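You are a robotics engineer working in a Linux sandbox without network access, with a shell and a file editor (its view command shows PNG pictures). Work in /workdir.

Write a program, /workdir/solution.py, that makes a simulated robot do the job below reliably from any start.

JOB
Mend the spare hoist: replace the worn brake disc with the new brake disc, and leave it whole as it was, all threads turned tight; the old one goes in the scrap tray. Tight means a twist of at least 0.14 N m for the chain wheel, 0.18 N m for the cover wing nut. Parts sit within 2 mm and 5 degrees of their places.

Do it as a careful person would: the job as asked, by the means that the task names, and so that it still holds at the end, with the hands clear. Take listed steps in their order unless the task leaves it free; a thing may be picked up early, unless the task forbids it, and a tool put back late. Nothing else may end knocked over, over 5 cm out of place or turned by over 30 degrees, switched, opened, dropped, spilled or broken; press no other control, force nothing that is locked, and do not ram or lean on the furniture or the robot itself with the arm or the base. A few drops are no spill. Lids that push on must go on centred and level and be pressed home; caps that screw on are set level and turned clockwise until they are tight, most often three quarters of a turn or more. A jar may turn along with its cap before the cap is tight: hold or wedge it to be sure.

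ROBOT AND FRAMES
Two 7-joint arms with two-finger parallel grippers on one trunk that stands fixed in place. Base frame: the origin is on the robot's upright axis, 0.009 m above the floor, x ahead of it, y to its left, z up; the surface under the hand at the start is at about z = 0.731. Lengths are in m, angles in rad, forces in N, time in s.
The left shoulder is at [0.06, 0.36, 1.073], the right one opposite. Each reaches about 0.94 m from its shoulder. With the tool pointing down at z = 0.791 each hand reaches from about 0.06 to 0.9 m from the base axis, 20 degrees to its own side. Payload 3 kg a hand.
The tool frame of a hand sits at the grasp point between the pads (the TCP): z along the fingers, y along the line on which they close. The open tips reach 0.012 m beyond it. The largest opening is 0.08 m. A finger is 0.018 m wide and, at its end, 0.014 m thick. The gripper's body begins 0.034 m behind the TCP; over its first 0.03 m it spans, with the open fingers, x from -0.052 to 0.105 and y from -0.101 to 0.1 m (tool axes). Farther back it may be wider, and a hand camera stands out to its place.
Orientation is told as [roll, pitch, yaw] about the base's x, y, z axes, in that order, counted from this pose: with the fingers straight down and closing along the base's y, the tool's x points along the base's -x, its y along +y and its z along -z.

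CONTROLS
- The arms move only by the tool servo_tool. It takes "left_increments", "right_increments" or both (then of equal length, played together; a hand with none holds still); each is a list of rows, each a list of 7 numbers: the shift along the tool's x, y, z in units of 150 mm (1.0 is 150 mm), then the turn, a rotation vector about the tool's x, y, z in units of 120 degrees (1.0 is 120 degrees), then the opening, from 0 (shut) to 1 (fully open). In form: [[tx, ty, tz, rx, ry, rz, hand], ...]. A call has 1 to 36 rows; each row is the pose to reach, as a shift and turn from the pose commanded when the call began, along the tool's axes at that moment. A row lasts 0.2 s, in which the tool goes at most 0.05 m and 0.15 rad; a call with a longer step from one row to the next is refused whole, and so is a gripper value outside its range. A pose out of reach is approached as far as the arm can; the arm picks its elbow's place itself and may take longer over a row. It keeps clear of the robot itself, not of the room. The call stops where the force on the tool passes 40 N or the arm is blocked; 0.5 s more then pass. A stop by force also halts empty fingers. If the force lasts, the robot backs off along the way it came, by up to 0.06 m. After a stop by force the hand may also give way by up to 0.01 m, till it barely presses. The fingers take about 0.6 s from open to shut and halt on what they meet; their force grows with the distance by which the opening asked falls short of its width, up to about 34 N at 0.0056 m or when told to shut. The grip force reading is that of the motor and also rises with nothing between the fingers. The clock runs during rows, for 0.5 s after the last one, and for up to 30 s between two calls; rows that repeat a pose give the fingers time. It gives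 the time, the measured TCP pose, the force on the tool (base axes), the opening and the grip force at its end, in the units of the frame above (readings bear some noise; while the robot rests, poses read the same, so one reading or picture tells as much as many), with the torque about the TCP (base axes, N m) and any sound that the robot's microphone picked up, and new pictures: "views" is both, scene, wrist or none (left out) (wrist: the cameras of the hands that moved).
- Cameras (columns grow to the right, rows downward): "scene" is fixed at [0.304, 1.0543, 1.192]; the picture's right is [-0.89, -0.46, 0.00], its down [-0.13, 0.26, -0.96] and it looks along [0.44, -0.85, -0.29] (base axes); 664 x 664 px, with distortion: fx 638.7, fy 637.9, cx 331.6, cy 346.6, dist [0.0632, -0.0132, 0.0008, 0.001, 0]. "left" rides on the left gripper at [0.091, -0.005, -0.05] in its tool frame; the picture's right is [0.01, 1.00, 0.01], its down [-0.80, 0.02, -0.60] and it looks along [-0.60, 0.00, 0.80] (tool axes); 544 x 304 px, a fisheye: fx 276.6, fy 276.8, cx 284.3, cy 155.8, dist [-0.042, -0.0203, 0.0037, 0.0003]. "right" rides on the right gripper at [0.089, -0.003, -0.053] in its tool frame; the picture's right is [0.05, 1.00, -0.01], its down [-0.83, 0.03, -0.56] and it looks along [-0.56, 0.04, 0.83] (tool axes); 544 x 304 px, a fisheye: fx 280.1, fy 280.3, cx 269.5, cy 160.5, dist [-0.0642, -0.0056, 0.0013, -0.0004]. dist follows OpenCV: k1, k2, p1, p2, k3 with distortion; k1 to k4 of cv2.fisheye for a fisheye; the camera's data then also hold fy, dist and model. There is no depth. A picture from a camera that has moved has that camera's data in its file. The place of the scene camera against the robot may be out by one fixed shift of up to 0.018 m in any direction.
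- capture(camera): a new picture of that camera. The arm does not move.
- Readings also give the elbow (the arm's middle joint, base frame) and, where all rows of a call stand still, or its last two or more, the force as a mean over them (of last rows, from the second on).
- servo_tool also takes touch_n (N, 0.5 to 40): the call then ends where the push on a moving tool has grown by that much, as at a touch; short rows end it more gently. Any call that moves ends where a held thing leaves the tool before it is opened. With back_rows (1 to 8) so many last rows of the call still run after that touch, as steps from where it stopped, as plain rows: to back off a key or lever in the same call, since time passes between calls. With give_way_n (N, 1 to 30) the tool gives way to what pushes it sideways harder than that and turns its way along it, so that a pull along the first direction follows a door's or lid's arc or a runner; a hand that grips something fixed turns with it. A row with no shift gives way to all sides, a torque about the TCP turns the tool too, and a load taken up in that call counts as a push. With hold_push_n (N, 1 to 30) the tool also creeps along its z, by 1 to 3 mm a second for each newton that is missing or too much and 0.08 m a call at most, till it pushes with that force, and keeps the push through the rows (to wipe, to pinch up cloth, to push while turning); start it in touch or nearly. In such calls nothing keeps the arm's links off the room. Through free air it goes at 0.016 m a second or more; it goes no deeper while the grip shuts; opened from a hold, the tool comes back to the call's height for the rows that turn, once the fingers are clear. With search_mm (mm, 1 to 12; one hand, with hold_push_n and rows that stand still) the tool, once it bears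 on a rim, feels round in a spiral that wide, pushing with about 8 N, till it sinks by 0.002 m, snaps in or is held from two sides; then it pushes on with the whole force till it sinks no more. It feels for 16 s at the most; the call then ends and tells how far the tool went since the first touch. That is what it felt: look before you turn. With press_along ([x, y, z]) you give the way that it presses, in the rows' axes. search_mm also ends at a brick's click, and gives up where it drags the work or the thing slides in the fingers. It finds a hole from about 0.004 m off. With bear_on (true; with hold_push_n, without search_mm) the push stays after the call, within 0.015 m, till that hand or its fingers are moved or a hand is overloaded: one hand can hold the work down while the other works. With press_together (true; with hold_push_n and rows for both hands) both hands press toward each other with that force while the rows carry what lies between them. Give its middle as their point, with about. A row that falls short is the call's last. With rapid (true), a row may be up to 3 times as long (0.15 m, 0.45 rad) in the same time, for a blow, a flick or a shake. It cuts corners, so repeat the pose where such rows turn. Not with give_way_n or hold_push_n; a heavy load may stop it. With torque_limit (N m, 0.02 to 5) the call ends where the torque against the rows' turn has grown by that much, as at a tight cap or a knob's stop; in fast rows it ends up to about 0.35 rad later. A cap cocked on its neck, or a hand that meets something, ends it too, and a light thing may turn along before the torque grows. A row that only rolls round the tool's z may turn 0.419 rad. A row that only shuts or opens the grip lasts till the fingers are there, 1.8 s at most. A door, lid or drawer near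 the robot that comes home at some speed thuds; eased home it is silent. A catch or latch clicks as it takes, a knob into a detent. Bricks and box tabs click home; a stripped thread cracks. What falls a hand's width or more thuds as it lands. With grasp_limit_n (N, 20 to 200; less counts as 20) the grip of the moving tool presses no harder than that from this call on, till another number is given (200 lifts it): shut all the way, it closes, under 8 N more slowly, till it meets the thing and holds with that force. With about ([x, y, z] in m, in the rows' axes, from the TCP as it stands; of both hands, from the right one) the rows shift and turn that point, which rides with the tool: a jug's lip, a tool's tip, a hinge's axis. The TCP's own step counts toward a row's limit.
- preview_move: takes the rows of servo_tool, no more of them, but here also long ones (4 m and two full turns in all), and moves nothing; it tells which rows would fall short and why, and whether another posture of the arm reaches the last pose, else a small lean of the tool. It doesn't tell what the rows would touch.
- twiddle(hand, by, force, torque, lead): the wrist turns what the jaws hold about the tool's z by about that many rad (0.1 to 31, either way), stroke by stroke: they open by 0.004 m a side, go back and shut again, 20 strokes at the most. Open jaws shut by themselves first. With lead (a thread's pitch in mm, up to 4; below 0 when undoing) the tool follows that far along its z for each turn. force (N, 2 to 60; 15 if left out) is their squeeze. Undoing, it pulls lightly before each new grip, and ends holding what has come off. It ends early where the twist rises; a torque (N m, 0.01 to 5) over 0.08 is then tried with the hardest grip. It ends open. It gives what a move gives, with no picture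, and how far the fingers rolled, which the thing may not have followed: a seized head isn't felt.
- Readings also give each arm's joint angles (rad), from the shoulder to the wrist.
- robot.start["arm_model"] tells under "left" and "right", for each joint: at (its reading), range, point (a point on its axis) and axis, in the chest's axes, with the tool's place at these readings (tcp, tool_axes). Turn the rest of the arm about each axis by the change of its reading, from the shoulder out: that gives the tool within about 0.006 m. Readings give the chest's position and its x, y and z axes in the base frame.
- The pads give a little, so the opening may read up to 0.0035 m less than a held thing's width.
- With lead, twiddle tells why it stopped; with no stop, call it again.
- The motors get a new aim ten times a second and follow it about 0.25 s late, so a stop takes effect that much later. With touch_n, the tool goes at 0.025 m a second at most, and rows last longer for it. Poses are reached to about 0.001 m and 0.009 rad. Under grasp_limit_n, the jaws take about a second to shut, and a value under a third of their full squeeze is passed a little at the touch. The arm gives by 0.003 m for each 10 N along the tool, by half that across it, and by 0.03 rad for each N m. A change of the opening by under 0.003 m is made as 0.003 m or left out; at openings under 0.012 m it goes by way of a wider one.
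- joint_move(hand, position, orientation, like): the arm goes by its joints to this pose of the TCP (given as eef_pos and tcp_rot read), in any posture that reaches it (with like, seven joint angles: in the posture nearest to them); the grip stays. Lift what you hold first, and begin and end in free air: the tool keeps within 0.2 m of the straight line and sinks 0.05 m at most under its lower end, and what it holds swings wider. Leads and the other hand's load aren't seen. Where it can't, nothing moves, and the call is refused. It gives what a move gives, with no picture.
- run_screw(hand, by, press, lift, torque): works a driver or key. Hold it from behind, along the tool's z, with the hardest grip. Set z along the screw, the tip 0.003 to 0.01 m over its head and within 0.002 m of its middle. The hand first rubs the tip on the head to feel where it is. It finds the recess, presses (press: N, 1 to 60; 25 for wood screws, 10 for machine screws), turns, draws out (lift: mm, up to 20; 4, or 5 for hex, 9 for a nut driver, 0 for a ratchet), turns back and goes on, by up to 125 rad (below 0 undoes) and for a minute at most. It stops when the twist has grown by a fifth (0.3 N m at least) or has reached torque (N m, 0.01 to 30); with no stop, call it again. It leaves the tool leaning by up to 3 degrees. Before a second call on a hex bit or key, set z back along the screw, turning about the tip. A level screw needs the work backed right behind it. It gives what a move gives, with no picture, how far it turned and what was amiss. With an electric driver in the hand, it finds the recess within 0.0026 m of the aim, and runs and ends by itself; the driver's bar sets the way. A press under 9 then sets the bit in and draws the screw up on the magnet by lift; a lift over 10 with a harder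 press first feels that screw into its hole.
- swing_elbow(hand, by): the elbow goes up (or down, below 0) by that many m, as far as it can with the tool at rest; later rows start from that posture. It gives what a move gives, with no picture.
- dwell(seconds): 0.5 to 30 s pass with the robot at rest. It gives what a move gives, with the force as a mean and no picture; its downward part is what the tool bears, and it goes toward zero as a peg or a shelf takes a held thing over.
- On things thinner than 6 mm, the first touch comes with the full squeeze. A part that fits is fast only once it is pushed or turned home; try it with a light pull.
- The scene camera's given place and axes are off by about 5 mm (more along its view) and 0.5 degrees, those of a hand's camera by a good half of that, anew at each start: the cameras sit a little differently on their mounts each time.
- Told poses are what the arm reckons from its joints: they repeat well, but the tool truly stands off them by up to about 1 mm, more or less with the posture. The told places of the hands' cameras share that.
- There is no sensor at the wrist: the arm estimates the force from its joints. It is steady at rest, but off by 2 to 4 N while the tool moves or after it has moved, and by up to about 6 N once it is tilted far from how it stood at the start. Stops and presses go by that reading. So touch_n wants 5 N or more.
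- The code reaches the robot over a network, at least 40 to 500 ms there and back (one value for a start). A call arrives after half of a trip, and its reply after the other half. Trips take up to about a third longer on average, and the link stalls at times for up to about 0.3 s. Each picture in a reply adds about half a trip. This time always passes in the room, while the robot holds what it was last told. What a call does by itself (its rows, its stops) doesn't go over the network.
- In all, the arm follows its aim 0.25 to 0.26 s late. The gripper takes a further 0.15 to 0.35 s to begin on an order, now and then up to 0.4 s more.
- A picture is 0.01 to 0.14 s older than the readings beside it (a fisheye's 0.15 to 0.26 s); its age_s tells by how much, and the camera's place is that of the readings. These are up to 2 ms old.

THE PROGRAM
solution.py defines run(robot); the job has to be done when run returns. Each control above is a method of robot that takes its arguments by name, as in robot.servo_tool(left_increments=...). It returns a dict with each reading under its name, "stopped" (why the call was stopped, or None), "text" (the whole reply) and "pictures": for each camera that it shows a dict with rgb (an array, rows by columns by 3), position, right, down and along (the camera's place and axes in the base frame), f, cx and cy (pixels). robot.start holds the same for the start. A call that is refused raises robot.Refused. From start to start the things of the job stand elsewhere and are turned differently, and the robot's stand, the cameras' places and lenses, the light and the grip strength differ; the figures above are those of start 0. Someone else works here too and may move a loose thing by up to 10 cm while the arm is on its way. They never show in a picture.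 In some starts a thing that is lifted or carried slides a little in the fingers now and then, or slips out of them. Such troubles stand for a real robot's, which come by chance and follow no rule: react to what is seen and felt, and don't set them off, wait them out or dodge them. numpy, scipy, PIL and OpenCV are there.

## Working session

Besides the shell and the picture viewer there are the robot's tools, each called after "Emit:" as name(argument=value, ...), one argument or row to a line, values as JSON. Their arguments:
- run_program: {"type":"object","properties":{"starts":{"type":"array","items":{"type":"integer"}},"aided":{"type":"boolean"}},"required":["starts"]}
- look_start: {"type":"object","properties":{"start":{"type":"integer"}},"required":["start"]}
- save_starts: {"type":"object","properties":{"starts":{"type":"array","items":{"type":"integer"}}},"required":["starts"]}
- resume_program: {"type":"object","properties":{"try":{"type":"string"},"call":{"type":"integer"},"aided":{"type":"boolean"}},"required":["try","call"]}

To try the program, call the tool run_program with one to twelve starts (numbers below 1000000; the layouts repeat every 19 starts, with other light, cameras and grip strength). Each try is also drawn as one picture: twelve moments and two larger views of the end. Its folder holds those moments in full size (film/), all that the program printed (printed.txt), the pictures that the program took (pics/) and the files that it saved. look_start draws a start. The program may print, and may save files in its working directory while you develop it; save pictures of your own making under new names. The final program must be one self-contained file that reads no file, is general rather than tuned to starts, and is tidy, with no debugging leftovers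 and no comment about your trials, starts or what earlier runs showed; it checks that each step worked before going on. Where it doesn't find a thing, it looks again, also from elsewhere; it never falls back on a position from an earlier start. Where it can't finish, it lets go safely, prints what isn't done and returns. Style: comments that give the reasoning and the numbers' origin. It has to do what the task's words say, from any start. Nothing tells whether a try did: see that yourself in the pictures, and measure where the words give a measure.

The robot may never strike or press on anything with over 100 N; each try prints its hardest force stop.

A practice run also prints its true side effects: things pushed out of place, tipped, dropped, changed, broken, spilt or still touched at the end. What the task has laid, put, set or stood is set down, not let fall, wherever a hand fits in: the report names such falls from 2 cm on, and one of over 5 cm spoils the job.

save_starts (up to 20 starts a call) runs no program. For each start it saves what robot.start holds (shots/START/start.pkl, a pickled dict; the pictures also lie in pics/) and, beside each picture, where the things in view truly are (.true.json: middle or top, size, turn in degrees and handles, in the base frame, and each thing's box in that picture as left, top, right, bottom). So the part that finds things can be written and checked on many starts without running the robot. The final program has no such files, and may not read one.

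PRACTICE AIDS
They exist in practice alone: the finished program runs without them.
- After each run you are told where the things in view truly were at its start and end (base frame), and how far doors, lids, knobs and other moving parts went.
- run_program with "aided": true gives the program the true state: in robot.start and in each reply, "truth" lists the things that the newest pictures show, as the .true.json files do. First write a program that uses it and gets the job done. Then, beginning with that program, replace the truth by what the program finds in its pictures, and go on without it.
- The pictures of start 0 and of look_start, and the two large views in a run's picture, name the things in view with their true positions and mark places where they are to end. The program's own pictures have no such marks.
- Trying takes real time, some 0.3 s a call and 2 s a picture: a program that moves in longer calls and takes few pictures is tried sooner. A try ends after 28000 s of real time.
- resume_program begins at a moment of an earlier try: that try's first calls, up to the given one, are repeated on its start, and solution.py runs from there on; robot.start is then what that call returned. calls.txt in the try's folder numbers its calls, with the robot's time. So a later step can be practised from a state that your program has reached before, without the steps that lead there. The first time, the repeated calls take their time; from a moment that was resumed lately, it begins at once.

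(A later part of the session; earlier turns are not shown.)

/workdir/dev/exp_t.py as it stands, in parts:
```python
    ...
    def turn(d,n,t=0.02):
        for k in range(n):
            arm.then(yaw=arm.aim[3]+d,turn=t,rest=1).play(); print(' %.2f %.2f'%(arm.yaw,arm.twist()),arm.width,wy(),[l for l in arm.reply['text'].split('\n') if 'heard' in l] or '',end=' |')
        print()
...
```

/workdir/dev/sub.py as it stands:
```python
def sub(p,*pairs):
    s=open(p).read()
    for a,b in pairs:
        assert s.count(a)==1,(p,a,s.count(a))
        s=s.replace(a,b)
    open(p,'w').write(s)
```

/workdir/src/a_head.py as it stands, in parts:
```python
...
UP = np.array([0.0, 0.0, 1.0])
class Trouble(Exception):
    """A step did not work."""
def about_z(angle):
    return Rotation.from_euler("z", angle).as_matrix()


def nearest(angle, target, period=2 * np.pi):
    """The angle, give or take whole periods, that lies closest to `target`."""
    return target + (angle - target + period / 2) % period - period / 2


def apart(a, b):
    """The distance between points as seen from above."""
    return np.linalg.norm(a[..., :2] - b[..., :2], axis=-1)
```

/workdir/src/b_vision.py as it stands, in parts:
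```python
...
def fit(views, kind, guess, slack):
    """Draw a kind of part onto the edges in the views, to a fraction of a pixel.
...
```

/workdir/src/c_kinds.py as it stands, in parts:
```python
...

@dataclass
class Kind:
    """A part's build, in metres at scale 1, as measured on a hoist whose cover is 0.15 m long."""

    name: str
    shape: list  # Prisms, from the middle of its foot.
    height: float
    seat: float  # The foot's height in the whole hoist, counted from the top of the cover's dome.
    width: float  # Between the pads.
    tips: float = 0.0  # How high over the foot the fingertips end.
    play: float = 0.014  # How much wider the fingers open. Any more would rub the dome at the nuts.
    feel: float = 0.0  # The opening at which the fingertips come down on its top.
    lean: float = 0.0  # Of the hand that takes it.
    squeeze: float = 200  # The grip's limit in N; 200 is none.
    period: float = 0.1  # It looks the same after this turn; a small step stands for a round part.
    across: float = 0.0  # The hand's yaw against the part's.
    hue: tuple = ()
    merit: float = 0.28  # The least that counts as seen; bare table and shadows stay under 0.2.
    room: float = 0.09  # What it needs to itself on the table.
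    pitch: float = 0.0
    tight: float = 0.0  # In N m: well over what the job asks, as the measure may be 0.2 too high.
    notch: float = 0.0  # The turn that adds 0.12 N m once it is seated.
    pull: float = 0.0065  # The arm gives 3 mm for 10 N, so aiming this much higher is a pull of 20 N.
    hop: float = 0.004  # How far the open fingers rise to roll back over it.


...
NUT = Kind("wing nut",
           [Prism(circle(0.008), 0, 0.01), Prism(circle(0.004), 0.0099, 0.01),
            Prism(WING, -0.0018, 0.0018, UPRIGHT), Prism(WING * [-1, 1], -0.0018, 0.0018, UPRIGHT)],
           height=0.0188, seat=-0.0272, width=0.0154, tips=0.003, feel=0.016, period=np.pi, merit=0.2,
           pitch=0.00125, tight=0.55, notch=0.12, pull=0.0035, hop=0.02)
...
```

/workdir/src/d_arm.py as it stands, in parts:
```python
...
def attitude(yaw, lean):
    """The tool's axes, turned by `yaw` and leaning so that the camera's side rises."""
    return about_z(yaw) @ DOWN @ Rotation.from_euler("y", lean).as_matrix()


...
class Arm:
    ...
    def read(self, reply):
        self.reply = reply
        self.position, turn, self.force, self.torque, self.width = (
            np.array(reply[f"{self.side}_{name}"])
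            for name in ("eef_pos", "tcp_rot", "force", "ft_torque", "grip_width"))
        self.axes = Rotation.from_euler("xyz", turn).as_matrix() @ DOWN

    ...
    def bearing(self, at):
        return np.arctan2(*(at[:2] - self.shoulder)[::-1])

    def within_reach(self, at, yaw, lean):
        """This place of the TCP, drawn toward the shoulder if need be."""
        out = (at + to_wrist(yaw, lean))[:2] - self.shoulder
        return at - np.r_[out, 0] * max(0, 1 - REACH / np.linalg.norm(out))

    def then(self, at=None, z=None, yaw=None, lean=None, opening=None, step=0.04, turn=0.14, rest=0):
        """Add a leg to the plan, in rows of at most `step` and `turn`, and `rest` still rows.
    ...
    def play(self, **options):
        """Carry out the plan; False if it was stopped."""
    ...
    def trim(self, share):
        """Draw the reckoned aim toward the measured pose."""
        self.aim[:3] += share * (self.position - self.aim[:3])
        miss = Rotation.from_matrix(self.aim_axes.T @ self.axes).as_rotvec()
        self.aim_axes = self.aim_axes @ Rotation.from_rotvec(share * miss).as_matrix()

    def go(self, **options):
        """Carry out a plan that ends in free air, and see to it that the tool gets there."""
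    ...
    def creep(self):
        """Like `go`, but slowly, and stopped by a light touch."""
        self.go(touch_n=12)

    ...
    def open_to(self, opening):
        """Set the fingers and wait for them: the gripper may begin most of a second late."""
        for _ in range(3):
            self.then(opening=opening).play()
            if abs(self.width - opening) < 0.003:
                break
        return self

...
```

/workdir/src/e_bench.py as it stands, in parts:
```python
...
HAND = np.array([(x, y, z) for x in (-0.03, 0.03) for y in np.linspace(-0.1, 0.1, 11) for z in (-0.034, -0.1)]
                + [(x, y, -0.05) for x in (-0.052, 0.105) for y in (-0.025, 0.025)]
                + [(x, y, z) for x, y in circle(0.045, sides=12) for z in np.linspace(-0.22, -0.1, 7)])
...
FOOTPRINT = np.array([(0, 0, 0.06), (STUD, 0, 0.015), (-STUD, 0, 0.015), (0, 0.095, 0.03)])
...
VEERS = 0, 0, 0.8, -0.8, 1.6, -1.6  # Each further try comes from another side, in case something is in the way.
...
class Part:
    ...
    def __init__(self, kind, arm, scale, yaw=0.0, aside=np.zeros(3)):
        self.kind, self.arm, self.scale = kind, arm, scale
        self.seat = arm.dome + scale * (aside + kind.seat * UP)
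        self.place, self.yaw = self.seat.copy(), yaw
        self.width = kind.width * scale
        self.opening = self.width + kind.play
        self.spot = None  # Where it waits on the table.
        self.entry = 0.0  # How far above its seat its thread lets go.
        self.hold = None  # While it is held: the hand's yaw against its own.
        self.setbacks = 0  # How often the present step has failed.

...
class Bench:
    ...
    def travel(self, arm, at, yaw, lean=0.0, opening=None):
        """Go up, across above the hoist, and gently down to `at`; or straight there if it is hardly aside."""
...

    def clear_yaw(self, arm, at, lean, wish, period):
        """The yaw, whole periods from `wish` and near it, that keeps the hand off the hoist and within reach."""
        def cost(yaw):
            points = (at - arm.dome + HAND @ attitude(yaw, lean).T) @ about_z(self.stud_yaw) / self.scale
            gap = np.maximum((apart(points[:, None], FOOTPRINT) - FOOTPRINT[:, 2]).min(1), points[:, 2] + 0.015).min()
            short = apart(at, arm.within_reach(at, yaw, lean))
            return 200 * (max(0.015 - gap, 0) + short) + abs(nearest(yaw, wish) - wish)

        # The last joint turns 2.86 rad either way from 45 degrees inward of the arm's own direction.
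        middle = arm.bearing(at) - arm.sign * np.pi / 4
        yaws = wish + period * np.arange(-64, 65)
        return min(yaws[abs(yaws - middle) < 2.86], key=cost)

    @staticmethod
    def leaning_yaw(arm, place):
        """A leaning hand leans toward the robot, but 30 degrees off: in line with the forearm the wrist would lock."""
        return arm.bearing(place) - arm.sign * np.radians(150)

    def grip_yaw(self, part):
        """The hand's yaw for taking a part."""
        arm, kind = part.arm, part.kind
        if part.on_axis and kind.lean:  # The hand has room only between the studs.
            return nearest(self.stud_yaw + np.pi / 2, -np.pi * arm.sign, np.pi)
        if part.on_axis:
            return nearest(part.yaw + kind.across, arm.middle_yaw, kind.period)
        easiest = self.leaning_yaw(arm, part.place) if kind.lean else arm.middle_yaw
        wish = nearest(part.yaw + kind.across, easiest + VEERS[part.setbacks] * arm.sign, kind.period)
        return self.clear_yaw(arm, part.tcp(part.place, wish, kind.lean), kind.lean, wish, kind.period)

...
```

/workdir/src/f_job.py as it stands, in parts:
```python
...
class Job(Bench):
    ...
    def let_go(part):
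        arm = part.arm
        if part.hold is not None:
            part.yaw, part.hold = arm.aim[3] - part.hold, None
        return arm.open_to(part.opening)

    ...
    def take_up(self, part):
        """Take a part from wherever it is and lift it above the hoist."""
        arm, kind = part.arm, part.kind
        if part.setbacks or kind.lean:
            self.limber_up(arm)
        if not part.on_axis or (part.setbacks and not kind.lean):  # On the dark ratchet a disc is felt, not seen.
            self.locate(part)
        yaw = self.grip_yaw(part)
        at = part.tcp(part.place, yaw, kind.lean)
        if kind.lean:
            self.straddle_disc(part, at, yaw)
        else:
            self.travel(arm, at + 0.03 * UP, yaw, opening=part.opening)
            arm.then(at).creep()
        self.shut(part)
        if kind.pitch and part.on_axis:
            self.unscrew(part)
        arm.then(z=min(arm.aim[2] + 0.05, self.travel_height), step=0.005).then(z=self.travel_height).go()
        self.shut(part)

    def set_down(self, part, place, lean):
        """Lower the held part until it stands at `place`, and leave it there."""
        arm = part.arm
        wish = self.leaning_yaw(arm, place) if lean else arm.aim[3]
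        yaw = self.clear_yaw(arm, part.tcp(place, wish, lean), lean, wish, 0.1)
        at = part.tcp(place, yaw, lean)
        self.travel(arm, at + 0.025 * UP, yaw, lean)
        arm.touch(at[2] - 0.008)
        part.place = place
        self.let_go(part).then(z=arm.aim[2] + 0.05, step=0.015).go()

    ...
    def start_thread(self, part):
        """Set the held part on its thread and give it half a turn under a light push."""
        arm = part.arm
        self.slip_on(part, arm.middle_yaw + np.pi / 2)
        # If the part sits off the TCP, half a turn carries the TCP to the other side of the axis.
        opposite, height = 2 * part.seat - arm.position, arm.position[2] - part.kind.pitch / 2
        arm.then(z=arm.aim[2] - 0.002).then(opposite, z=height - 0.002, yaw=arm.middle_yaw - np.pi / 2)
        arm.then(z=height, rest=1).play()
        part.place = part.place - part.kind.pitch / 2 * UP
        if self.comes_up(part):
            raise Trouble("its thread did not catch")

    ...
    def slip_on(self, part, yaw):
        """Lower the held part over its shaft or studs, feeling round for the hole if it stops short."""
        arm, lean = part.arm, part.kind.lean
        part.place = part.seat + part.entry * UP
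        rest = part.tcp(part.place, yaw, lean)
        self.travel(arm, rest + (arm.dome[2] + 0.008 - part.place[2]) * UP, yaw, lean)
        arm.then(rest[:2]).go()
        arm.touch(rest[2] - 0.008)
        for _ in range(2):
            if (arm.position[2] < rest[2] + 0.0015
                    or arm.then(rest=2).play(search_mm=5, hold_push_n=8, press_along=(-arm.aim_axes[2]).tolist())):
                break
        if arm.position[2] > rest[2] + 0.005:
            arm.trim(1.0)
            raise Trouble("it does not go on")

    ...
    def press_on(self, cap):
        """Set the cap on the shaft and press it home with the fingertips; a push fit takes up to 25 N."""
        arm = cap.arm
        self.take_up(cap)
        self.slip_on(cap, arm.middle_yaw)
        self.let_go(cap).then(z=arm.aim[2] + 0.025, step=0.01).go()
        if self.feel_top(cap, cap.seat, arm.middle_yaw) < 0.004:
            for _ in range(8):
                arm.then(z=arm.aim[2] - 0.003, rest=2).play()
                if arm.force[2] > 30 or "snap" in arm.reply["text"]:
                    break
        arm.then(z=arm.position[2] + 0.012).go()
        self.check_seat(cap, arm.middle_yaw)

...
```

```bash
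cd /workdir && grep -n -B2 -A4 '^875 L' runs/036_start128/log.txt | cut -c1-260; grep -n search runs/036_start128/calls.txt | cut -c1-250; grep -h "went" runs/03[2346]*/log.txt runs/029*/log.txt | sed 's/j=\[[^]]*\]//; s/r=\[[^]]*\]//' | cut -c1-250
```

```text
673-855 L screw_on/start_thread/slip_on/touch p=[0.7283, 0.0885, 0.9302] r=[0.002, 0.002, 0.375] F=[1.2, -1.7, -1.7] Tz=-0.03 w=0.0377/34 j=[-0.1, 0.0, 1.0, 0.7] TOUCH  
674-856 L screw_on/start_thread/slip_on/touch p=[0.7278, 0.0891, 0.9298] r=[0.002, 0.002, 0.375] F=[-0.3, -0.8, -2.7] Tz=-0.09 w=0.0377/34 j=[-0.1, 0.0, 1.0, 0.7] TOUCH  
675:875 L screw_on/start_thread/slip_on p=[0.7272, 0.0885, 0.9084] r=[0.0, -0.005, 0.381] F=[8.6, -5.8, 1.6] Tz=0.01 w=0.0377/34 j=[-0.1, 0.0, 1.0, 0.7]  ['went: [0.0001, 0.0, -0.0003]'] 
676-880 L screw_on/start_thread p=[0.7285, 0.0892, 0.9025] r=[0.018, 0.019, -2.763] F=[-1.8, 1.0, 32.7] Tz=0.07 w=0.0377/34 j=[0.5, -0.4, 1.0, -2.2]   
677-882 L screw_on/start_thread/comes_up p=[0.7285, 0.0892, 0.9025] r=[0.017, 0.017, -2.765] F=[2.4, -1.0, 23.1] Tz=0.10 w=0.0377/34 j=[0.5, -0.4, 1.0, -2.2]   
678-883 L screw_on/grip_anew/let_go/open_to p=[0.7286, 0.0894, 0.9015] r=[0.016, 0.019, -2.768] F=[-1.3, 0.2, 5.3] Tz=0.11 w=0.0451/1 j=[0.5, -0.4, 1.0, -2.2] the force on the tool passed its limit at 50 N (the readings  
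679-884 L screw_on/grip_anew/let_go/open_to p=[0.7287, 0.0891, 0.9014] r=[0.0, -0.004, -2.77] F=[-0.9, -1.1, 2.6] Tz=-0.02 w=0.0509/0 j=[0.5, -0.4, 1.0, -2.2]   
933 L press_on/slip_on p=[0.7316, 0.1356, 0.8856]  F=[-1.3, 1.6, 2.5] Tz=-0.01 w=0.0213/33  it sank and bears again, or is held from two sides; the comm ['went: [-0.001, 0.0023, -0.0084]'] [('cap', 0.732, 0.133, 0.871, -85.0, 1)]
1065 L screw_on/start_thread/slip_on p=[0.7309, 0.1976, 0.8864]  F=[0.0, 1.8, 3.8] Tz=0.02 w=0.0149/34  it sank and bears again, or is held from two sides; the comm ['went: [0.0034, 0.0017, -0.0046]'] [('nut', 0.726, 0.195, 0.87, 23.0, 0)]
1330 L screw_on/start_thread/slip_on p=[0.7377, 0.0717, 0.8865]  F=[-0.9, 2.3, 2.8] Tz=0.04 w=0.0149/34  it sank and bears again, or is held from two sides; the comm ['went: [-0.0008, -0.0003, -0.0041]'] [('nut', 0.738, 0.071, 0.87, -159.0, 0)]
738 L lay_on/slip_on p=[0.7692, 0.063, 0.8588]  F=[-0.4, 2.2, 1.6] Tz=-0.18 w=0.0498/44  it sank and bears again, or is held from two sides; the comm ['went: [0.0031, -0.0007, -0.0051]'] [('new', 0.764, 0.063, 0.844, 65.0, 0)]
790 L screw_on/start_thread/slip_on p=[0.7637, 0.063, 0.8976]  F=[-1.5, 0.5, -0.6] Tz=0.05 w=0.0353/44  it sank and bears again, or is held from two sides; the comm ['went: [-0.0021, -0.0008, -0.0229]'] [('wheel', 0.764, 0.063, 0.86, 83.0, 0)]
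902 L press_on/slip_on p=[0.7649, 0.0644, 0.9014]  F=[-0.4, 2.0, 2.0] Tz=-0.01 w=0.0208/44  it sank and bears again, or is held from two sides; the comm ['went: [-0.0003, 0.0001, -0.0065]'] [('cap', 0.765, 0.063, 0.884, -94.0, 1)]
907 L press_on/slip_on p=[0.7637, 0.0648, 0.9017]  F=[0.5, 0.5, -0.4] Tz=-0.01 w=0.0208/44  it sank and bears again, or is held from two sides; the comm ['went: [-0.0009, 0.0004, 0.0004]'] [('cap', 0.764, 0.063, 0.884, -94.0, 1)]
1030 L screw_on/start_thread/slip_on p=[0.7707, 0.1243, 0.898]  F=[3.2, -0.1, 0.3] Tz=0.04 w=0.0147/44  it sank and bears again, or is held from two sides; the comm ['went: [-0.0008, 0.0003, -0.0055]'] [('nut', 0.771, 0.124, 0.882, -160.0, 0)]
972 L press_on/slip_on p=[0.6708, 0.0956, 0.8948]  F=[1.3, -1.0, 0.0] Tz=0.09 w=0.0215/36  it sank and bears again, or is held from two sides; the comm ['went: [-0.0007, 0.0006, 0.0003]'] [('cap', 0.672, 0.095, 0.88, -95.0, 1)]
978 L press_on/slip_on p=[0.6718, 0.0952, 0.8946]  F=[0.6, -0.4, 0.2] Tz=0.06 w=0.0215/36  it sank and bears again, or is held from two sides; the comm ['went: [0.0004, 0.0001, 0.0002]'] [('cap', 0.673, 0.095, 0.88, -95.0, 0)]
1689 L screw_on/start_thread/slip_on p=[0.7194, 0.0226, 0.9078]  F=[1.1, 0.2, -2.6] Tz=0.21 w=0.016/38  it sank and bears again, or is held from two sides; the comm ['went: [-0.0001, 0.0, 0.0]'] [('nut', 0.72, 0.023, 0.893, -161.0, 0)]
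926 L press_on/slip_on p=[0.6558, 0.0618, 0.8865]  F=[-1.9, -1.8, 0.5] Tz=0.28 w=0.0208/32  it sank and bears again, or is held from two sides; the comm ['went: [-0.0006, 0.0003, 0.0002]'] [('cap', 0.656, 0.061, 0.872, -87.0, 1)]
931 L press_on/slip_on p=[0.6558, 0.0619, 0.8865]  F=[-0.3, -1.9, 0.0] Tz=0.17 w=0.0208/32  it sank and bears again, or is held from two sides; the comm ['went: [-0.0006, 0.0003, 0.0002]'] 
1314 R screw_on/start_thread/slip_on p=[0.6603, 0.0, 0.8852]  F=[-0.7, -0.3, 0.8] Tz=-0.01 w=0.0146/32  it sank and bears again, or is held from two sides; the comm ['went: [-0.0005, -0.0003, -0.0055]'] [('nut', 0.66, 0.0, 0.869, 157.0, 0)]
821 L screw_on/start_thread/slip_on p=[0.7226, -0.0041, 0.8947]  F=[1.5, -1.6, -1.0] Tz=-0.03 w=0.0365/36  it sank and bears again, or is held from two sides; the comm ['went: [-0.002, -0.0008, -0.0234]'] [('wheel', 0.724, -0.003, 0.858, 81.0, 0)]
1068 L press_on/slip_on p=[0.7235, -0.003, 0.8995]  F=[-0.1, 0.7, 3.2] Tz=-0.08 w=0.0216/37  it sank and bears again, or is held from two sides; the comm ['went: [-0.0007, 0.0004, 0.0]'] [('cap', 0.724, -0.003, 0.883, -95.0, 0)]
1073 L press_on/slip_on p=[0.7233, -0.003, 0.8996]  F=[1.0, 0.3, 2.0] Tz=0.12 w=0.0216/37  it sank and bears again, or is held from two sides; the comm ['went: [-0.0004, 0.0002, 0.0001]'] [('cap', 0.724, -0.003, 0.883, -94.0, 1)]
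1187 L screw_on/start_thread/slip_on p=[0.7322, 0.0598, 0.8949]  F=[0.1, 0.0, 4.1] Tz=0.12 w=0.0146/37  it sank and bears again, or is held from two sides; the comm ['went: [0.0, 0.0002, -0.0055]'] [('nut', 0.732, 0.06, 0.881, 176.0, 0)]
750 L lay_on/slip_on p=[0.661, 0.0987, 0.8627]  F=[0.5, 0.7, 4.1] Tz=-0.07 w=0.051/36  it sank and bears again, or is held from two sides; the comm ['went: [-0.0023, 0.0009, -0.0052]'] [('new', 0.663, 0.099, 0.848, -130.0, 0)]
958 L press_on/slip_on p=[0.6551, 0.0377, 0.9103]  F=[-0.5, -1.5, 2.2] Tz=0.17 w=0.0224/38  it sank and bears again, or is held from two sides; the comm ['went: [-0.0008, 0.0023, -0.009]'] [('cap', 0.656, 0.036, 0.896, -84.0, 1)]
936 R press_on/slip_on p=[0.6929, -0.06, 0.9006]  F=[1.2, 0.8, 0.0] Tz=0.07 w=0.0223/38  it sank and bears again, or is held from two sides; the comm ['went: [-0.0007, -0.0007, 0.0003]'] [('cap', 0.693, -0.059, 0.885, -92.0, 1)]
940 R press_on/slip_on p=[0.6929, -0.0599, 0.9005]  F=[1.1, 1.2, 0.5] Tz=-0.06 w=0.0223/38  it sank and bears again, or is held from two sides; the comm ['went: [-0.0006, -0.0002, 0.0002]'] 
1063 L screw_on/start_thread/slip_on p=[0.6924, 0.0067, 0.8991]  F=[-2.9, -0.3, 1.9] Tz=0.01 w=0.0156/38  it sank and bears again, or is held from two sides; the comm ['went: [-0.0025, -0.0011, -0.0059]'] [('nut', 0.695, 0.007, 0.883, 20.0, 0)]
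832 L screw_on/start_thread/slip_on p=[0.7229, -0.0038, 0.8948]  F=[-0.7, -0.9, -1.3] Tz=0.19 w=0.0364/37  it sank and bears again, or is held from two sides; the comm ['went: [-0.0018, -0.0005, -0.0234]'] [('wheel', 0.724, -0.003, 0.858, 85.0, 0)]
1312 R screw_on/start_thread/slip_on p=[0.7142, -0.0656, 0.8954]  F=[1.2, -0.9, 0.8] Tz=0.04 w=0.0153/37  it sank and bears again, or is held from two sides; the comm ['went: [-0.0027, 0.0003, -0.0056]'] [('nut', 0.716, -0.067, 0.881, -28.0, 0)]
1213 L screw_on/start_thread/slip_on p=[0.7008, 0.1209, 0.8836]  F=[2.8, -1.4, 2.2] Tz=-0.01 w=0.0151/30  it sank and bears again, or is held from two sides; the comm ['went: [-0.002, -0.0009, -0.0067]'] [('nut', 0.703, 0.121, 0.869, 18.0, 0)]
1455 R screw_on/start_thread/slip_on p=[0.7048, -0.0028, 0.8846]  F=[1.2, 3.2, 2.8] Tz=0.14 w=0.0148/30  it sank and bears again, or is held from two sides; the comm ['went: [-0.0001, -0.0001, -0.0001]'] [('nut', 0.705, -0.003, 0.869, -20.0, 0)]
1051 R screw_on/start_thread/slip_on p=[0.7509, -0.0126, 0.8935]  F=[-0.3, -2.0, 1.0] Tz=0.05 w=0.0148/34  it sank and bears again, or is held from two sides; the comm ['went: [-0.0017, 0.0009, -0.0051]'] [('nut', 0.753, -0.013, 0.879, 159.0, 0)]
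1171 L press_on/slip_on p=[0.7266, 0.0893, 0.9095]  F=[-1.9, -0.8, 3.1] Tz=-0.19 w=0.0224/39  it sank and bears again, or is held from two sides; the comm ['went: [-0.0008, 0.0003, 0.0002]'] 
1176 L press_on/slip_on p=[0.7266, 0.0893, 0.9094]  F=[-1.1, -0.8, 2.3] Tz=-0.28 w=0.0224/39  it sank and bears again, or is held from two sides; the comm ['went: [-0.0004, 0.0001, 0.0001]'] 
933 L screw_on/start_thread/slip_on p=[0.7307, 0.1324, 0.8848]  F=[-1.2, 1.3, -0.5] Tz=0.03 w=0.0346/42  it sank and bears again, or is held from two sides; the comm ['went: [-0.0015, -0.0013, -0.0228]'] 
1037 L press_on/slip_on p=[0.7309, 0.1335, 0.8866]  F=[0.8, 0.5, 0.1] Tz=-0.16 w=0.0213/42  it sank and bears again, or is held from two sides; the comm ['went: [-0.0009, -0.0001, 0.0002]'] 
1042 L press_on/slip_on p=[0.731, 0.1336, 0.8865]  F=[0.7, 0.9, 0.8] Tz=-0.09 w=0.0213/42  it sank and bears again, or is held from two sides; the comm ['went: [-0.0003, 0.0002, 0.0001]'] 
912 L screw_on/start_thread/slip_on p=[0.731, 0.0411, 0.8916]  F=[-2.5, -1.6, -2.2] Tz=0.06 w=0.034/38  it sank and bears again, or is held from two sides; the comm ['went: [-0.0021, -0.0012, -0.0226]'] 
1058 L press_on/slip_on p=[0.732, 0.0449, 0.8941]  F=[-2.4, -1.6, 3.7] Tz=-0.09 w=0.0207/39  it sank and bears again, or is held from two sides; the comm ['went: [-0.0009, 0.003, -0.0082]'] 
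1063 L press_on/slip_on p=[0.7316, 0.0446, 0.8939]  F=[-0.9, -1.0, 2.2] Tz=-0.21 w=0.0207/38  it sank and bears again, or is held from two sides; the comm ['went: [-0.0006, -0.0001, 0.0]'] 
697 L lay_on/slip_on p=[0.724, -0.0944, 0.8544]  F=[1.2, -1.2, 0.2] Tz=0.19 w=0.0496/38  it sank and bears again, or is held from two sides; the comm ['went: [-0.0035, 0.001, -0.0052]'] 
865 R press_on/slip_on p=[0.7264, -0.0955, 0.8953]  F=[-1.0, -0.5, 2.0] Tz=-0.16 w=0.0209/38  it sank and bears again, or is held from two sides; the comm ['went: [-0.0007, -0.0001, 0.0002]'] 
869 R press_on/slip_on p=[0.7263, -0.0955, 0.8953]  F=[0.6, -2.0, 0.8] Tz=-0.10 w=0.0209/38  it sank and bears again, or is held from two sides; the comm ['went: [-0.0006, 0.0, 0.0002]'] 
1274 R screw_on/start_thread/slip_on p=[0.7666, -0.0188, 0.8926]  F=[-0.8, 1.1, -0.4] Tz=0.08 w=0.0148/33  it sank and bears again, or is held from two sides; the comm ['went: [-0.0022, 0.0003, -0.0056]'] 
970 R press_on/slip_on p=[0.7459, -0.0763, 0.8949]  F=[-0.4, 0.8, 1.3] Tz=-0.08 w=0.0211/36  it sank and bears again, or is held from two sides; the comm ['went: [-0.0009, -0.002, -0.0084]'] 
1111 R screw_on/start_thread/slip_on p=[0.7526, -0.0135, 0.8947]  F=[1.6, 0.6, 0.8] Tz=-0.01 w=0.0147/36  it sank and bears again, or is held from two sides; the comm ['went: [-0.0004, 0.0001, -0.0042]'] 
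884 R press_on/slip_on p=[0.7051, -0.0651, 0.895]  F=[1.3, 0.8, -0.6] Tz=0.12 w=0.0224/34  it sank and bears again, or is held from two sides; the comm ['went: [-0.0008, -0.0005, 0.0003]'] 
890 R press_on/slip_on p=[0.7059, -0.0649, 0.8949]  F=[-2.8, -0.2, 1.2] Tz=0.10 w=0.0224/34  it sank and bears again, or is held from two sides; the comm ['went: [0.0004, 0.0003, 0.0001]'] 
926 L lay_on/slip_on p=[0.6529, 0.0844, 0.8543]  F=[1.0, -1.9, 3.3] Tz=0.37 w=0.0501/32  it sank and bears again, or is held from two sides; the comm ['went: [-0.0026, 0.0012, -0.0054]'] 
1034 L press_on/slip_on p=[0.7035, 0.1237, 0.8876]  F=[2.3, -0.9, 0.4] Tz=0.05 w=0.021/35  it sank and bears again, or is held from two sides; the comm ['went: [-0.0008, 0.0003, 0.0002]'] 
1039 L press_on/slip_on p=[0.7035, 0.1238, 0.8875]  F=[1.5, -0.3, 1.7] Tz=-0.07 w=0.021/34  it sank and bears again, or is held from two sides; the comm ['went: [-0.0006, 0.0004, 0.0001]'] 
1156 L screw_on/start_thread/slip_on p=[0.7024, 0.1859, 0.8862]  F=[0.1, -0.4, 4.2] Tz=-0.07 w=0.0148/35  it sank and bears again, or is held from two sides; the comm ['went: [-0.0003, 0.0006, -0.0054]'] 
924 L press_on/slip_on p=[0.6914, 0.1354, 0.8869]  F=[-0.4, -0.8, 2.7] Tz=-0.03 w=0.0208/40  it sank and bears again, or is held from two sides; the comm ['went: [-0.0005, 0.0023, -0.0084]'] 
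929 L press_on/slip_on p=[0.6906, 0.1355, 0.8869]  F=[0.2, -2.4, 1.8] Tz=-0.07 w=0.0208/40  it sank and bears again, or is held from two sides; the comm ['went: [-0.0009, 0.0003, 0.0001]'] 
1060 L screw_on/start_thread/slip_on p=[0.6904, 0.1959, 0.8833]  F=[-0.4, -1.4, 2.2] Tz=0.03 w=0.0148/40  it sank and bears again, or is held from two sides; the comm ['went: [0.0001, 0.0, 0.0]'] 
749 L screw_on/start_thread/slip_on p=[0.6701, 0.0937, 0.8931]  F=[3.3, 0.1, -4.0] Tz=0.09 w=0.035/39  it sank and bears again, or is held from two sides; the comm ['went: [-0.0026, -0.0002, -0.023]'] 
868 L press_on/slip_on p=[0.6717, 0.0951, 0.895]  F=[4.2, -2.2, 0.1] Tz=0.14 w=0.0214/39  it sank and bears again, or is held from two sides; the comm ['went: [-0.0008, 0.0004, 0.0002]'] 
873 L press_on/slip_on p=[0.6717, 0.0952, 0.895]  F=[2.5, -1.1, 1.4] Tz=0.14 w=0.0214/39  it sank and bears again, or is held from two sides; the comm ['went: [-0.0004, 0.0004, 0.0003]'] 
980 L screw_on/start_thread/slip_on p=[0.6706, 0.158, 0.8932]  F=[2.2, -1.3, -0.9] Tz=0.11 w=0.015/39  it sank and bears again, or is held from two sides; the comm ['went: [-0.0005, 0.0003, -0.0061]'] 
888 L screw_on/start_thread/slip_on p=[0.6542, 0.0343, 0.9097]  F=[-1.0, -1.5, -0.6] Tz=0.01 w=0.0367/35  it sank and bears again, or is held from two sides; the comm ['went: [-0.0019, -0.0007, -0.0233]'] 
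1010 L press_on/slip_on p=[0.6554, 0.0358, 0.9105]  F=[0.7, -0.7, 2.2] Tz=-0.02 w=0.0226/35  it sank and bears again, or is held from two sides; the comm ['went: [-0.0008, 0.0004, 0.0001]'] 
1136 L screw_on/start_thread/slip_on p=[0.6506, 0.1004, 0.9103]  F=[-2.1, 1.3, 2.8] Tz=0.18 w=0.016/35  it sank and bears again, or is held from two sides; the comm ['went: [-0.0009, 0.0005, -0.0046]'] 
856 R screw_on/start_thread/slip_on p=[0.6549, -0.0288, 0.8979]  F=[1.0, 0.1, -2.0] Tz=-0.03 w=0.0346/37  it sank and bears again, or is held from two sides; the comm ['went: [0.0015, -0.0005, -0.0221]'] 
997 R press_on/slip_on p=[0.6525, -0.0296, 0.899]  F=[2.6, 0.1, -0.4] Tz=-0.03 w=0.0212/36  it sank and bears again, or is held from two sides; the comm ['went: [-0.0008, -0.0006, 0.0002]'] 
1003 R press_on/slip_on p=[0.6532, -0.0291, 0.8988]  F=[0.1, 1.8, 1.0] Tz=-0.07 w=0.0212/37  it sank and bears again, or is held from two sides; the comm ['went: [0.0004, 0.0001, 0.0002]'] 
766 L lay_on/slip_on p=[0.7288, 0.0881, 0.867]  F=[1.5, 7.1, 10.6] Tz=-0.06 w=0.0528/30   ['went: [0.0, -0.0003, -0.0008]'] 
875 L screw_on/start_thread/slip_on p=[0.7272, 0.0885, 0.9084]  F=[8.6, -5.8, 1.6] Tz=0.01 w=0.0377/34   ['went: [0.0001, 0.0, -0.0003]'] 
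1048 R press_on/slip_on p=[0.6928, -0.06, 0.8997]  F=[0.0, 0.5, 0.6] Tz=-0.16 w=0.0228/30  it sank and bears again, or is held from two sides; the comm ['went: [-0.0008, -0.0006, 0.0002]'] 
1059 L screw_on/start_thread/slip_on p=[0.652, 0.1218, 0.8848]  F=[-0.9, -0.1, 0.3] Tz=0.03 w=0.0145/37  it sank and bears again, or is held from two sides; the comm ['went: [-0.0005, 0.0, -0.0057]'] 
781 L lay_on/slip_on p=[0.6607, 0.098, 0.8633]  F=[-0.6, -0.2, 1.5] Tz=0.11 w=0.0513/33  it sank and bears again, or is held from two sides; the comm ['went: [-0.0036, -0.0007, -0.0053]'] 
959 L press_on/slip_on p=[0.6628, 0.0997, 0.9047]  F=[0.5, 0.0, 0.7] Tz=0.06 w=0.0216/33  it sank and bears again, or is held from two sides; the comm ['went: [-0.0005, 0.0003, 0.0003]'] 
965 L press_on/slip_on p=[0.6635, 0.0999, 0.9046]  F=[-1.2, 0.1, 2.1] Tz=-0.11 w=0.0216/33  it sank and bears again, or is held from two sides; the comm ['went: [0.0008, 0.0001, 0.0001]'] 
1278 L press_on/slip_on p=[0.7323, 0.0423, 0.8944]  F=[-1.1, 0.6, 0.8] Tz=-0.12 w=0.0208/38  it sank and bears again, or is held from two sides; the comm ['went: [-0.0004, 0.0002, -0.0059]'] 
1283 L press_on/slip_on p=[0.7318, 0.0432, 0.8936]  F=[0.5, -0.1, 1.5] Tz=-0.04 w=0.0208/38  it sank and bears again, or is held from two sides; the comm ['went: [-0.001, 0.0008, -0.0001]'] 
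998 L press_on/slip_on p=[0.7029, 0.0599, 0.8862]  F=[2.0, -1.1, 1.2] Tz=-0.12 w=0.0209/37  it sank and bears again, or is held from two sides; the comm ['went: [-0.0008, 0.0003, 0.0002]'] 
1003 L press_on/slip_on p=[0.7029, 0.0599, 0.8862]  F=[2.5, -1.8, 1.2] Tz=-0.22 w=0.0209/36  it sank and bears again, or is held from two sides; the comm ['went: [-0.0007, 0.0003, 0.0002]'] 
793 L lay_on/slip_on p=[0.7249, -0.0952, 0.8553]  F=[-1.1, 0.2, -1.3] Tz=0.25 w=0.0496/39  it sank and bears again, or is held from two sides; the comm ['went: [-0.0029, 0.0001, -0.0052]'] 
1291 R screw_on/start_thread/slip_on p=[0.7224, -0.1574, 0.894]  F=[-0.4, 0.8, 1.3] Tz=0.08 w=0.0146/40  it sank and bears again, or is held from two sides; the comm ['went: [0.0, 0.0, -0.0001]'] 
766 L screw_on/start_thread/slip_on p=[0.654, 0.035, 0.9098]  F=[1.7, -0.4, -3.5] Tz=0.05 w=0.0365/38  it sank and bears again, or is held from two sides; the comm ['went: [-0.0018, -0.0011, -0.0232]'] [('wheel', 0.656, 0.036, 0.872, 96.0, 0)]
857 L press_on/slip_on p=[0.6556, 0.0367, 0.9107]  F=[1.1, 1.2, 2.4] Tz=0.11 w=0.0224/38  it sank and bears again, or is held from two sides; the comm ['went: [-0.0006, 0.0001, -0.0073]'] [('cap', 0.656, 0.035, 0.896, -92.0, 0)]
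861 L press_on/slip_on p=[0.6552, 0.0371, 0.9108]  F=[1.7, -0.1, 2.2] Tz=-0.03 w=0.0224/38  it sank and bears again, or is held from two sides; the comm ['went: [-0.0005, 0.0004, 0.0002]'] [('cap', 0.656, 0.036, 0.896, -92.0, 1)]
894 R press_on/slip_on p=[0.653, -0.0296, 0.8979]  F=[0.2, 0.7, 1.6] Tz=-0.21 w=0.0214/39  it sank and bears again, or is held from two sides; the comm ['went: [-0.0005, -0.0008, 0.0002]'] 
900 R press_on/slip_on p=[0.6534, -0.0287, 0.8977]  F=[-0.3, 0.5, 1.0] Tz=0.00 w=0.0214/39  it sank and bears again, or is held from two sides; the comm ['went: [0.0002, 0.0005, 0.0002]'] [('cap', 0.653, -0.028, 0.883, -81.0, 0)]
1192 R screw_on/start_thread/slip_on p=[0.6512, -0.0908, 0.8963]  F=[-0.6, 2.6, -0.4] Tz=-0.04 w=0.0149/39  it sank and bears again, or is held from two sides; the comm ['went: [-0.0001, -0.0001, -0.0001]'] [('nut', 0.651, -0.09, 0.881, -21.0, 0)]
867 L lay_on/slip_on p=[0.7593, 0.0415, 0.8526]  F=[-0.6, 1.1, 1.7] Tz=-0.25 w=0.0511/30  it sank and bears again, or is held from two sides; the comm ['went: [-0.0022, 0.0, -0.0028]'] [('new', 0.761, 0.042, 0.838, 121.0, 0)]
928 L screw_on/start_thread/slip_on p=[0.7596, 0.0411, 0.891]  F=[1.9, 0.1, -3.6] Tz=-0.09 w=0.0344/30  it sank and bears again, or is held from two sides; the comm ['went: [-0.002, -0.0004, -0.023]'] [('wheel', 0.761, 0.042, 0.854, -84.0, 0)]
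1039 L press_on/slip_on p=[0.7604, 0.0423, 0.8936]  F=[-0.7, 0.1, -0.2] Tz=-0.01 w=0.0212/31  it sank and bears again, or is held from two sides; the comm ['went: [-0.0008, 0.0005, 0.0002]'] [('cap', 0.761, 0.042, 0.879, -84.0, 1)]
808 R screw_on/start_thread/slip_on p=[0.7082, -0.0652, 0.9166]  F=[0.6, -2.0, -1.6] Tz=0.17 w=0.0365/30  it sank and bears again, or is held from two sides; the comm ['went: [0.0017, -0.0003, -0.0107]'] [('wheel', 0.705, -0.063, 0.878, -96.0, 1)]
814 R screw_on/start_thread/slip_on p=[0.7092, -0.0673, 0.8962]  F=[-0.8, 0.1, -1.1] Tz=0.13 w=0.0366/30  it sank and bears again, or is held from two sides; the comm ['went: [0.0012, -0.0021, -0.0204]'] [('wheel', 0.707, -0.065, 0.858, -96.0, 0)]
1112 R press_on/slip_on p=[0.7058, -0.0667, 0.8955]  F=[-1.6, -1.0, 2.3] Tz=0.25 w=0.0227/30  it sank and bears again, or is held from two sides; the comm ['went: [-0.0008, -0.0017, -0.0088]'] [('cap', 0.707, -0.065, 0.88, -97.0, 2)]
1116 R press_on/slip_on p=[0.7051, -0.067, 0.8952]  F=[1.3, 0.6, 2.3] Tz=0.13 w=0.0227/30  it sank and bears again, or is held from two sides; the comm ['went: [-0.0008, -0.0005, 0.0001]'] [('cap', 0.706, -0.066, 0.88, -96.0, 1)]
918 L press_on/slip_on p=[0.6543, 0.0843, 0.8953]  F=[-0.8, 0.3, -0.4] Tz=0.18 w=0.0209/33  it sank and bears again, or is held from two sides; the comm ['went: [-0.0008, 0.0004, 0.0003]'] [('cap', 0.655, 0.084, 0.881, -90.0, 1)]
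922 L press_on/slip_on p=[0.6543, 0.0843, 0.8953]  F=[-0.6, -0.2, -0.3] Tz=0.15 w=0.0209/34  it sank and bears again, or is held from two sides; the comm ['went: [-0.0005, 0.0004, 0.0003]'] 
1033 L screw_on/start_thread/slip_on p=[0.6565, 0.1461, 0.8953]  F=[-0.3, -0.9, 0.2] Tz=0.13 w=0.0147/34  it sank and bears again, or is held from two sides; the comm ['went: [-0.0007, 0.0002, -0.0038]'] [('nut', 0.657, 0.146, 0.88, 21.0, 0)]
886 L screw_on/start_thread/slip_on p=[0.7048, 0.1246, 0.8962]  F=[0.0, -0.3, -2.6] Tz=-0.28 w=0.0344/34  it sank and bears again, or is held from two sides; the comm ['went: [0.0001, 0.0004, -0.0125]'] [('wheel', 0.705, 0.124, 0.853, -84.0, 6)]
891 L screw_on/start_thread/slip_on p=[0.7025, 0.1233, 0.8892]  F=[-1.4, -0.5, -1.8] Tz=-0.25 w=0.0344/34  it sank and bears again, or is held from two sides; the comm ['went: [-0.0022, -0.001, -0.007]'] [('wheel', 0.704, 0.124, 0.852, -85.0, 0)]
1001 L press_on/slip_on p=[0.7035, 0.1248, 0.888]  F=[-1.5, 1.7, 1.1] Tz=-0.23 w=0.021/34  it sank and bears again, or is held from two sides; the comm ['went: [-0.0009, 0.0003, 0.0002]'] [('cap', 0.704, 0.124, 0.873, -90.0, 1)]
1006 L press_on/slip_on p=[0.7035, 0.1248, 0.8879]  F=[-0.3, 1.5, 0.8] Tz=-0.16 w=0.021/34  it sank and bears again, or is held from two sides; the comm ['went: [-0.0004, 0.0003, 0.0001]'] 
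1418 L screw_on/start_thread/slip_on p=[0.7057, 0.062, 0.8861]  F=[-2.2, 0.8, 1.3] Tz=-0.13 w=0.0147/34  it sank and bears again, or is held from two sides; the comm ['went: [-0.0005, 0.0002, -0.0054]'] [('nut', 0.706, 0.062, 0.87, -159.0, 0)]
730 L lay_on/slip_on p=[0.6884, 0.1336, 0.8457]  F=[-0.4, 2.8, 3.8] Tz=-0.20 w=0.0497/31  it sank and bears again, or is held from two sides; the comm ['went: [-0.0039, -0.0002, -0.0055]'] [('new', 0.691, 0.134, 0.83, 47.0, 0)]
875 L press_on/slip_on p=[0.6911, 0.134, 0.8849]  F=[2.2, -0.2, -1.2] Tz=-0.16 w=0.0211/34  it sank and bears again, or is held from two sides; the comm ['went: [-0.0007, 0.0003, 0.0003]'] [('cap', 0.691, 0.134, 0.87, -91.0, 1)]
880 L press_on/slip_on p=[0.691, 0.134, 0.8848]  F=[2.9, 1.3, -0.2] Tz=-0.16 w=0.0211/34  it sank and bears again, or is held from two sides; the comm ['went: [-0.0005, 0.0002, 0.0002]'] 
```

```bash
cd /workdir && cat > dev/off.py <<'E'
import glob,re,sys,numpy as np,collections
R=collections.defaultdict(list)
for d in sorted(sum([glob.glob('/workdir/runs/%s*'%a) for a in sys.argv[1:]],[])):
    L=open(d+'/log.txt').read().split('\n')
    for l in L:
        if l[:1] in ('#','',' '): continue
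        tag=l.split()[2]
        if not re.fullmatch(r'(screw_on|lay_on|press_on|put_aside)/take_up|.*slip_on/travel/creep',tag): continue
        p=np.array(eval(re.search(r'p=(\[.*?\])',l)[1])); r=eval(re.search(r'r=(\[.*?\])',l)[1]); yaw=r[2]
        for m in re.findall(r"\('(\w+)', ([-\d.]+), ([-\d.]+), ([\d.]+), ([-\d.]+), (\d+)",l):
            q=np.array(list(map(float,m[1:4])))-p
            if np.linalg.norm(q[:2])<0.02 and -0.06<q[2]<0:
                x=np.array([-np.cos(yaw),-np.sin(yaw)]); y=np.array([-np.sin(yaw),np.cos(yaw)])
                R[m[0],'over' if 'slip_on' in tag else 'off' if 'aside' in tag else 'up'].append([1000*q[:2]@x,1000*q[:2]@y,float(m[5])])
for k in sorted(R): a=np.array(R[k]); print(k,len(a),a.mean(0).round(1),a.std(0).round(1))
E
python3 dev/off.py 029 032 033 035
```

```text
('cap', 'over') 21 [-0.8 -0.   0. ] [0.8 0.5 0.2]
('cap', 'up') 21 [-0.8  0.1  0. ] [0.8 0.4 0. ]
('cover', 'off') 21 [ 0.1 -0.1  0. ] [0.6 0.4 0. ]
('cover', 'over') 21 [-0.3 -0.1  0. ] [0.5 0.5 0. ]
('cover', 'up') 21 [-0.2  0.1  0. ] [0.6 0.3 0. ]
('new', 'over') 21 [-0.2 -0.1  0.4] [1.6 0.4 0.9]
('new', 'up') 21 [-0.2 -0.   0.3] [1.5 0.3 0.9]
('nut', 'off') 43 [-0.  -0.1  0. ] [0.6 0.4 0.2]
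('nut', 'over') 42 [ 0.2 -0.   0. ] [1.2 0.4 0.2]
('nut', 'up') 43 [ 0.2 -0.   0. ] [1.2 0.4 0.2]
('wheel', 'off') 22 [-0.2 -0.1  0.2] [0.8 0.5 0.4]
('wheel', 'over') 22 [-1.1 -0.   0.2] [1.1 0.4 0.4]
('wheel', 'up') 23 [-1.3  0.   0. ] [1.1 0.5 0.2]
```

```bash
cd /workdir && python3 - <<'E'
import sys; sys.path.insert(0,'dev')
from sub import sub
s=open('src/e_bench.py').read()
a=s.index("    def clear_yaw(self"); b=s.index("    @staticmethod\n    def leaning_yaw")
s=s[:a]+'''    def clear_yaw(self, arm, at, lean, wish, period=ROUND):
        """A yaw that keeps the hand off the hoist and within reach: if it can, `wish` or whole periods from it."""
        def cost(yaw):
            points = (at - arm.dome + HAND @ attitude(yaw, lean).T) @ about_z(self.stud_yaw) / self.scale
            gap = np.maximum((apart(points[:, None], FOOTPRINT) - FOOTPRINT[:, 2]).min(1), points[:, 2] + 0.015).min()
            short = apart(at, arm.within_reach(at, yaw, lean))
            askew, away = (abs(nearest(yaw, wish, whole) - wish) for whole in (period, 2 * np.pi))
            return 1000 * (max(0.015 - gap, 0) + short) + 8 * askew + away

        # The last joint turns 2.86 rad either way from 45 degrees inward of the arm's own direction.
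        middle = arm.bearing(at) - arm.sign * np.pi / 4
        yaws = wish + ROUND * np.arange(-64, 65)
        return min(yaws[abs(yaws - middle) < 2.86], key=cost)

'''+s[b:]
open('src/e_bench.py','w').write(s)
sub('src/e_bench.py',
('''        easiest = self.leaning_yaw(arm, part.place) if kind.lean else arm.middle_yaw
        wish = nearest(part.yaw + kind.across, easiest + VEERS[part.setbacks] * arm.sign, kind.period)
''','''        easiest = self.leaning_yaw(arm, part.place) if kind.lean else part.left_at
        wish = nearest(part.yaw + kind.across, easiest + VEERS[part.setbacks], kind.period)
'''),
('''        self.setbacks = 0''','''        self.left_at = arm.middle_yaw  # The hand's yaw when it last let go.
        self.setbacks = 0'''))
sub('src/c_kinds.py',
('''@dataclass
''','''ROUND = np.pi / 32  # A small step of yaw, which stands for the period of a round part.


@dataclass
'''),
("period: float = 0.1  # It looks the same after this turn; a small step stands for a round part.","period: float = ROUND  # It looks the same after this turn."))
sub('src/f_job.py',
('''            part.yaw, part.hold = arm.aim[3] - part.hold, None
''','''            part.yaw, part.left_at, part.hold = arm.aim[3] - part.hold, arm.aim[3], None
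'''),
("lean, wish, 0.1)","lean, wish)"),
('''            self.travel(arm, at + 0.03 * UP, yaw, opening=part.opening)
            arm.then(at).creep()
''','''            self.travel(arm, at + 0.03 * UP, yaw, opening=part.opening + (0 if part.on_axis else 0.008))
            arm.then(at).creep()
        if kind is NUT:  # Where the hand had to stand askew, the closing fingers turn the wings into line.
            part.yaw = yaw
'''),
('''        arm.then(z=arm.aim[2] - 0.002).then(opposite, z=height - 0.002, yaw=arm.middle_yaw - np.pi / 2)
        arm.then(z=height, rest=1).play()
''','''        arm.then(z=arm.aim[2] - 0.002).then(opposite, z=height - 0.002, yaw=arm.middle_yaw - np.pi / 2).play()
        arm.then(z=max(height, arm.position[2]), rest=1).play()
'''),
('''            if (arm.position[2] < rest[2] + 0.0015
                    or arm.then(rest=2).play(search_mm=5, hold_push_n=8, press_along=(-arm.aim_axes[2]).tolist())):
                break
        if arm.position[2] > rest[2] + 0.005:
            arm.trim(1.0)
''','''            if arm.position[2] > rest[2] + 0.0015:
                arm.then(rest=2).play(search_mm=5, hold_push_n=8, press_along=(-arm.aim_axes[2]).tolist())
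                arm.trim(1.0)
        if arm.position[2] > rest[2] + 0.005:
'''),
('''        self.take_up(cap)
''','''        self.take_up(cap)
        cap.entry = 0.0013  # The last of its way is the push fit.
'''))
sub('src/e_bench.py',("# How far above its seat its thread lets go.","# How far above its seat its thread or fit takes hold."))
E
cat > dev/drop2.py <<'E'

# emulated drops near the hoist, with awkward yaw
_sd=Job.set_down; _dropped=set()
def _set_down(self,part,place,lean):
    if id(part) in _dropped: return _sd(self,part,place,lean)
    _dropped.add(id(part)); arm=part.arm; k=self.parts.index(part)
    off=[(-0.115,0.0),(-0.13,0.03*arm.sign),(-0.165,0.12*arm.sign),(-0.115,0),(-0.145,0),(-0.135,-0.09)][k]
    yaw=arm.aim[3] if k>1 else nearest(np.pi/2+0.3*k,arm.middle_yaw,np.pi)
    arm.then(self.dome[:2]+off,yaw=yaw).go()
    arm.open_to(part.opening+0.005).open_to(0); arm.then(rest=3).play()
    raise Trouble("EMULATED DROP")
Job.set_down=_set_down
E
dev/mk.sh dev/log2.py dev/drop2.py; python3 dev/t18.py runs/033* runs/032* runs/029* runs/026* 2>&1 | grep -v 'd 0.00.*d 0.00'
```

```text
1143 solution.py
14 | [0.73 0.09] | l rel [0.07 0.15] wish -2.79 d 4.61 gap 39 short 0 | r rel [ 0.03 -0.38] wish 2.71 d 0.00 gap 182 short 0
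2 | [0.7  0.06] | l rel [0.03 0.16] wish -2.82 d -0.98 gap 18 short 0 | r rel [-0.11 -0.29] wish 2.86 d 0.00 gap 137 short 0
3 | [ 0.73 -0.1 ] | l rel [-0.02  0.18] wish -3.02 d -0.10 gap 16 short 0 | r rel [ 0.12 -0.23] wish 2.66 d 0.00 gap 82 short 0
```

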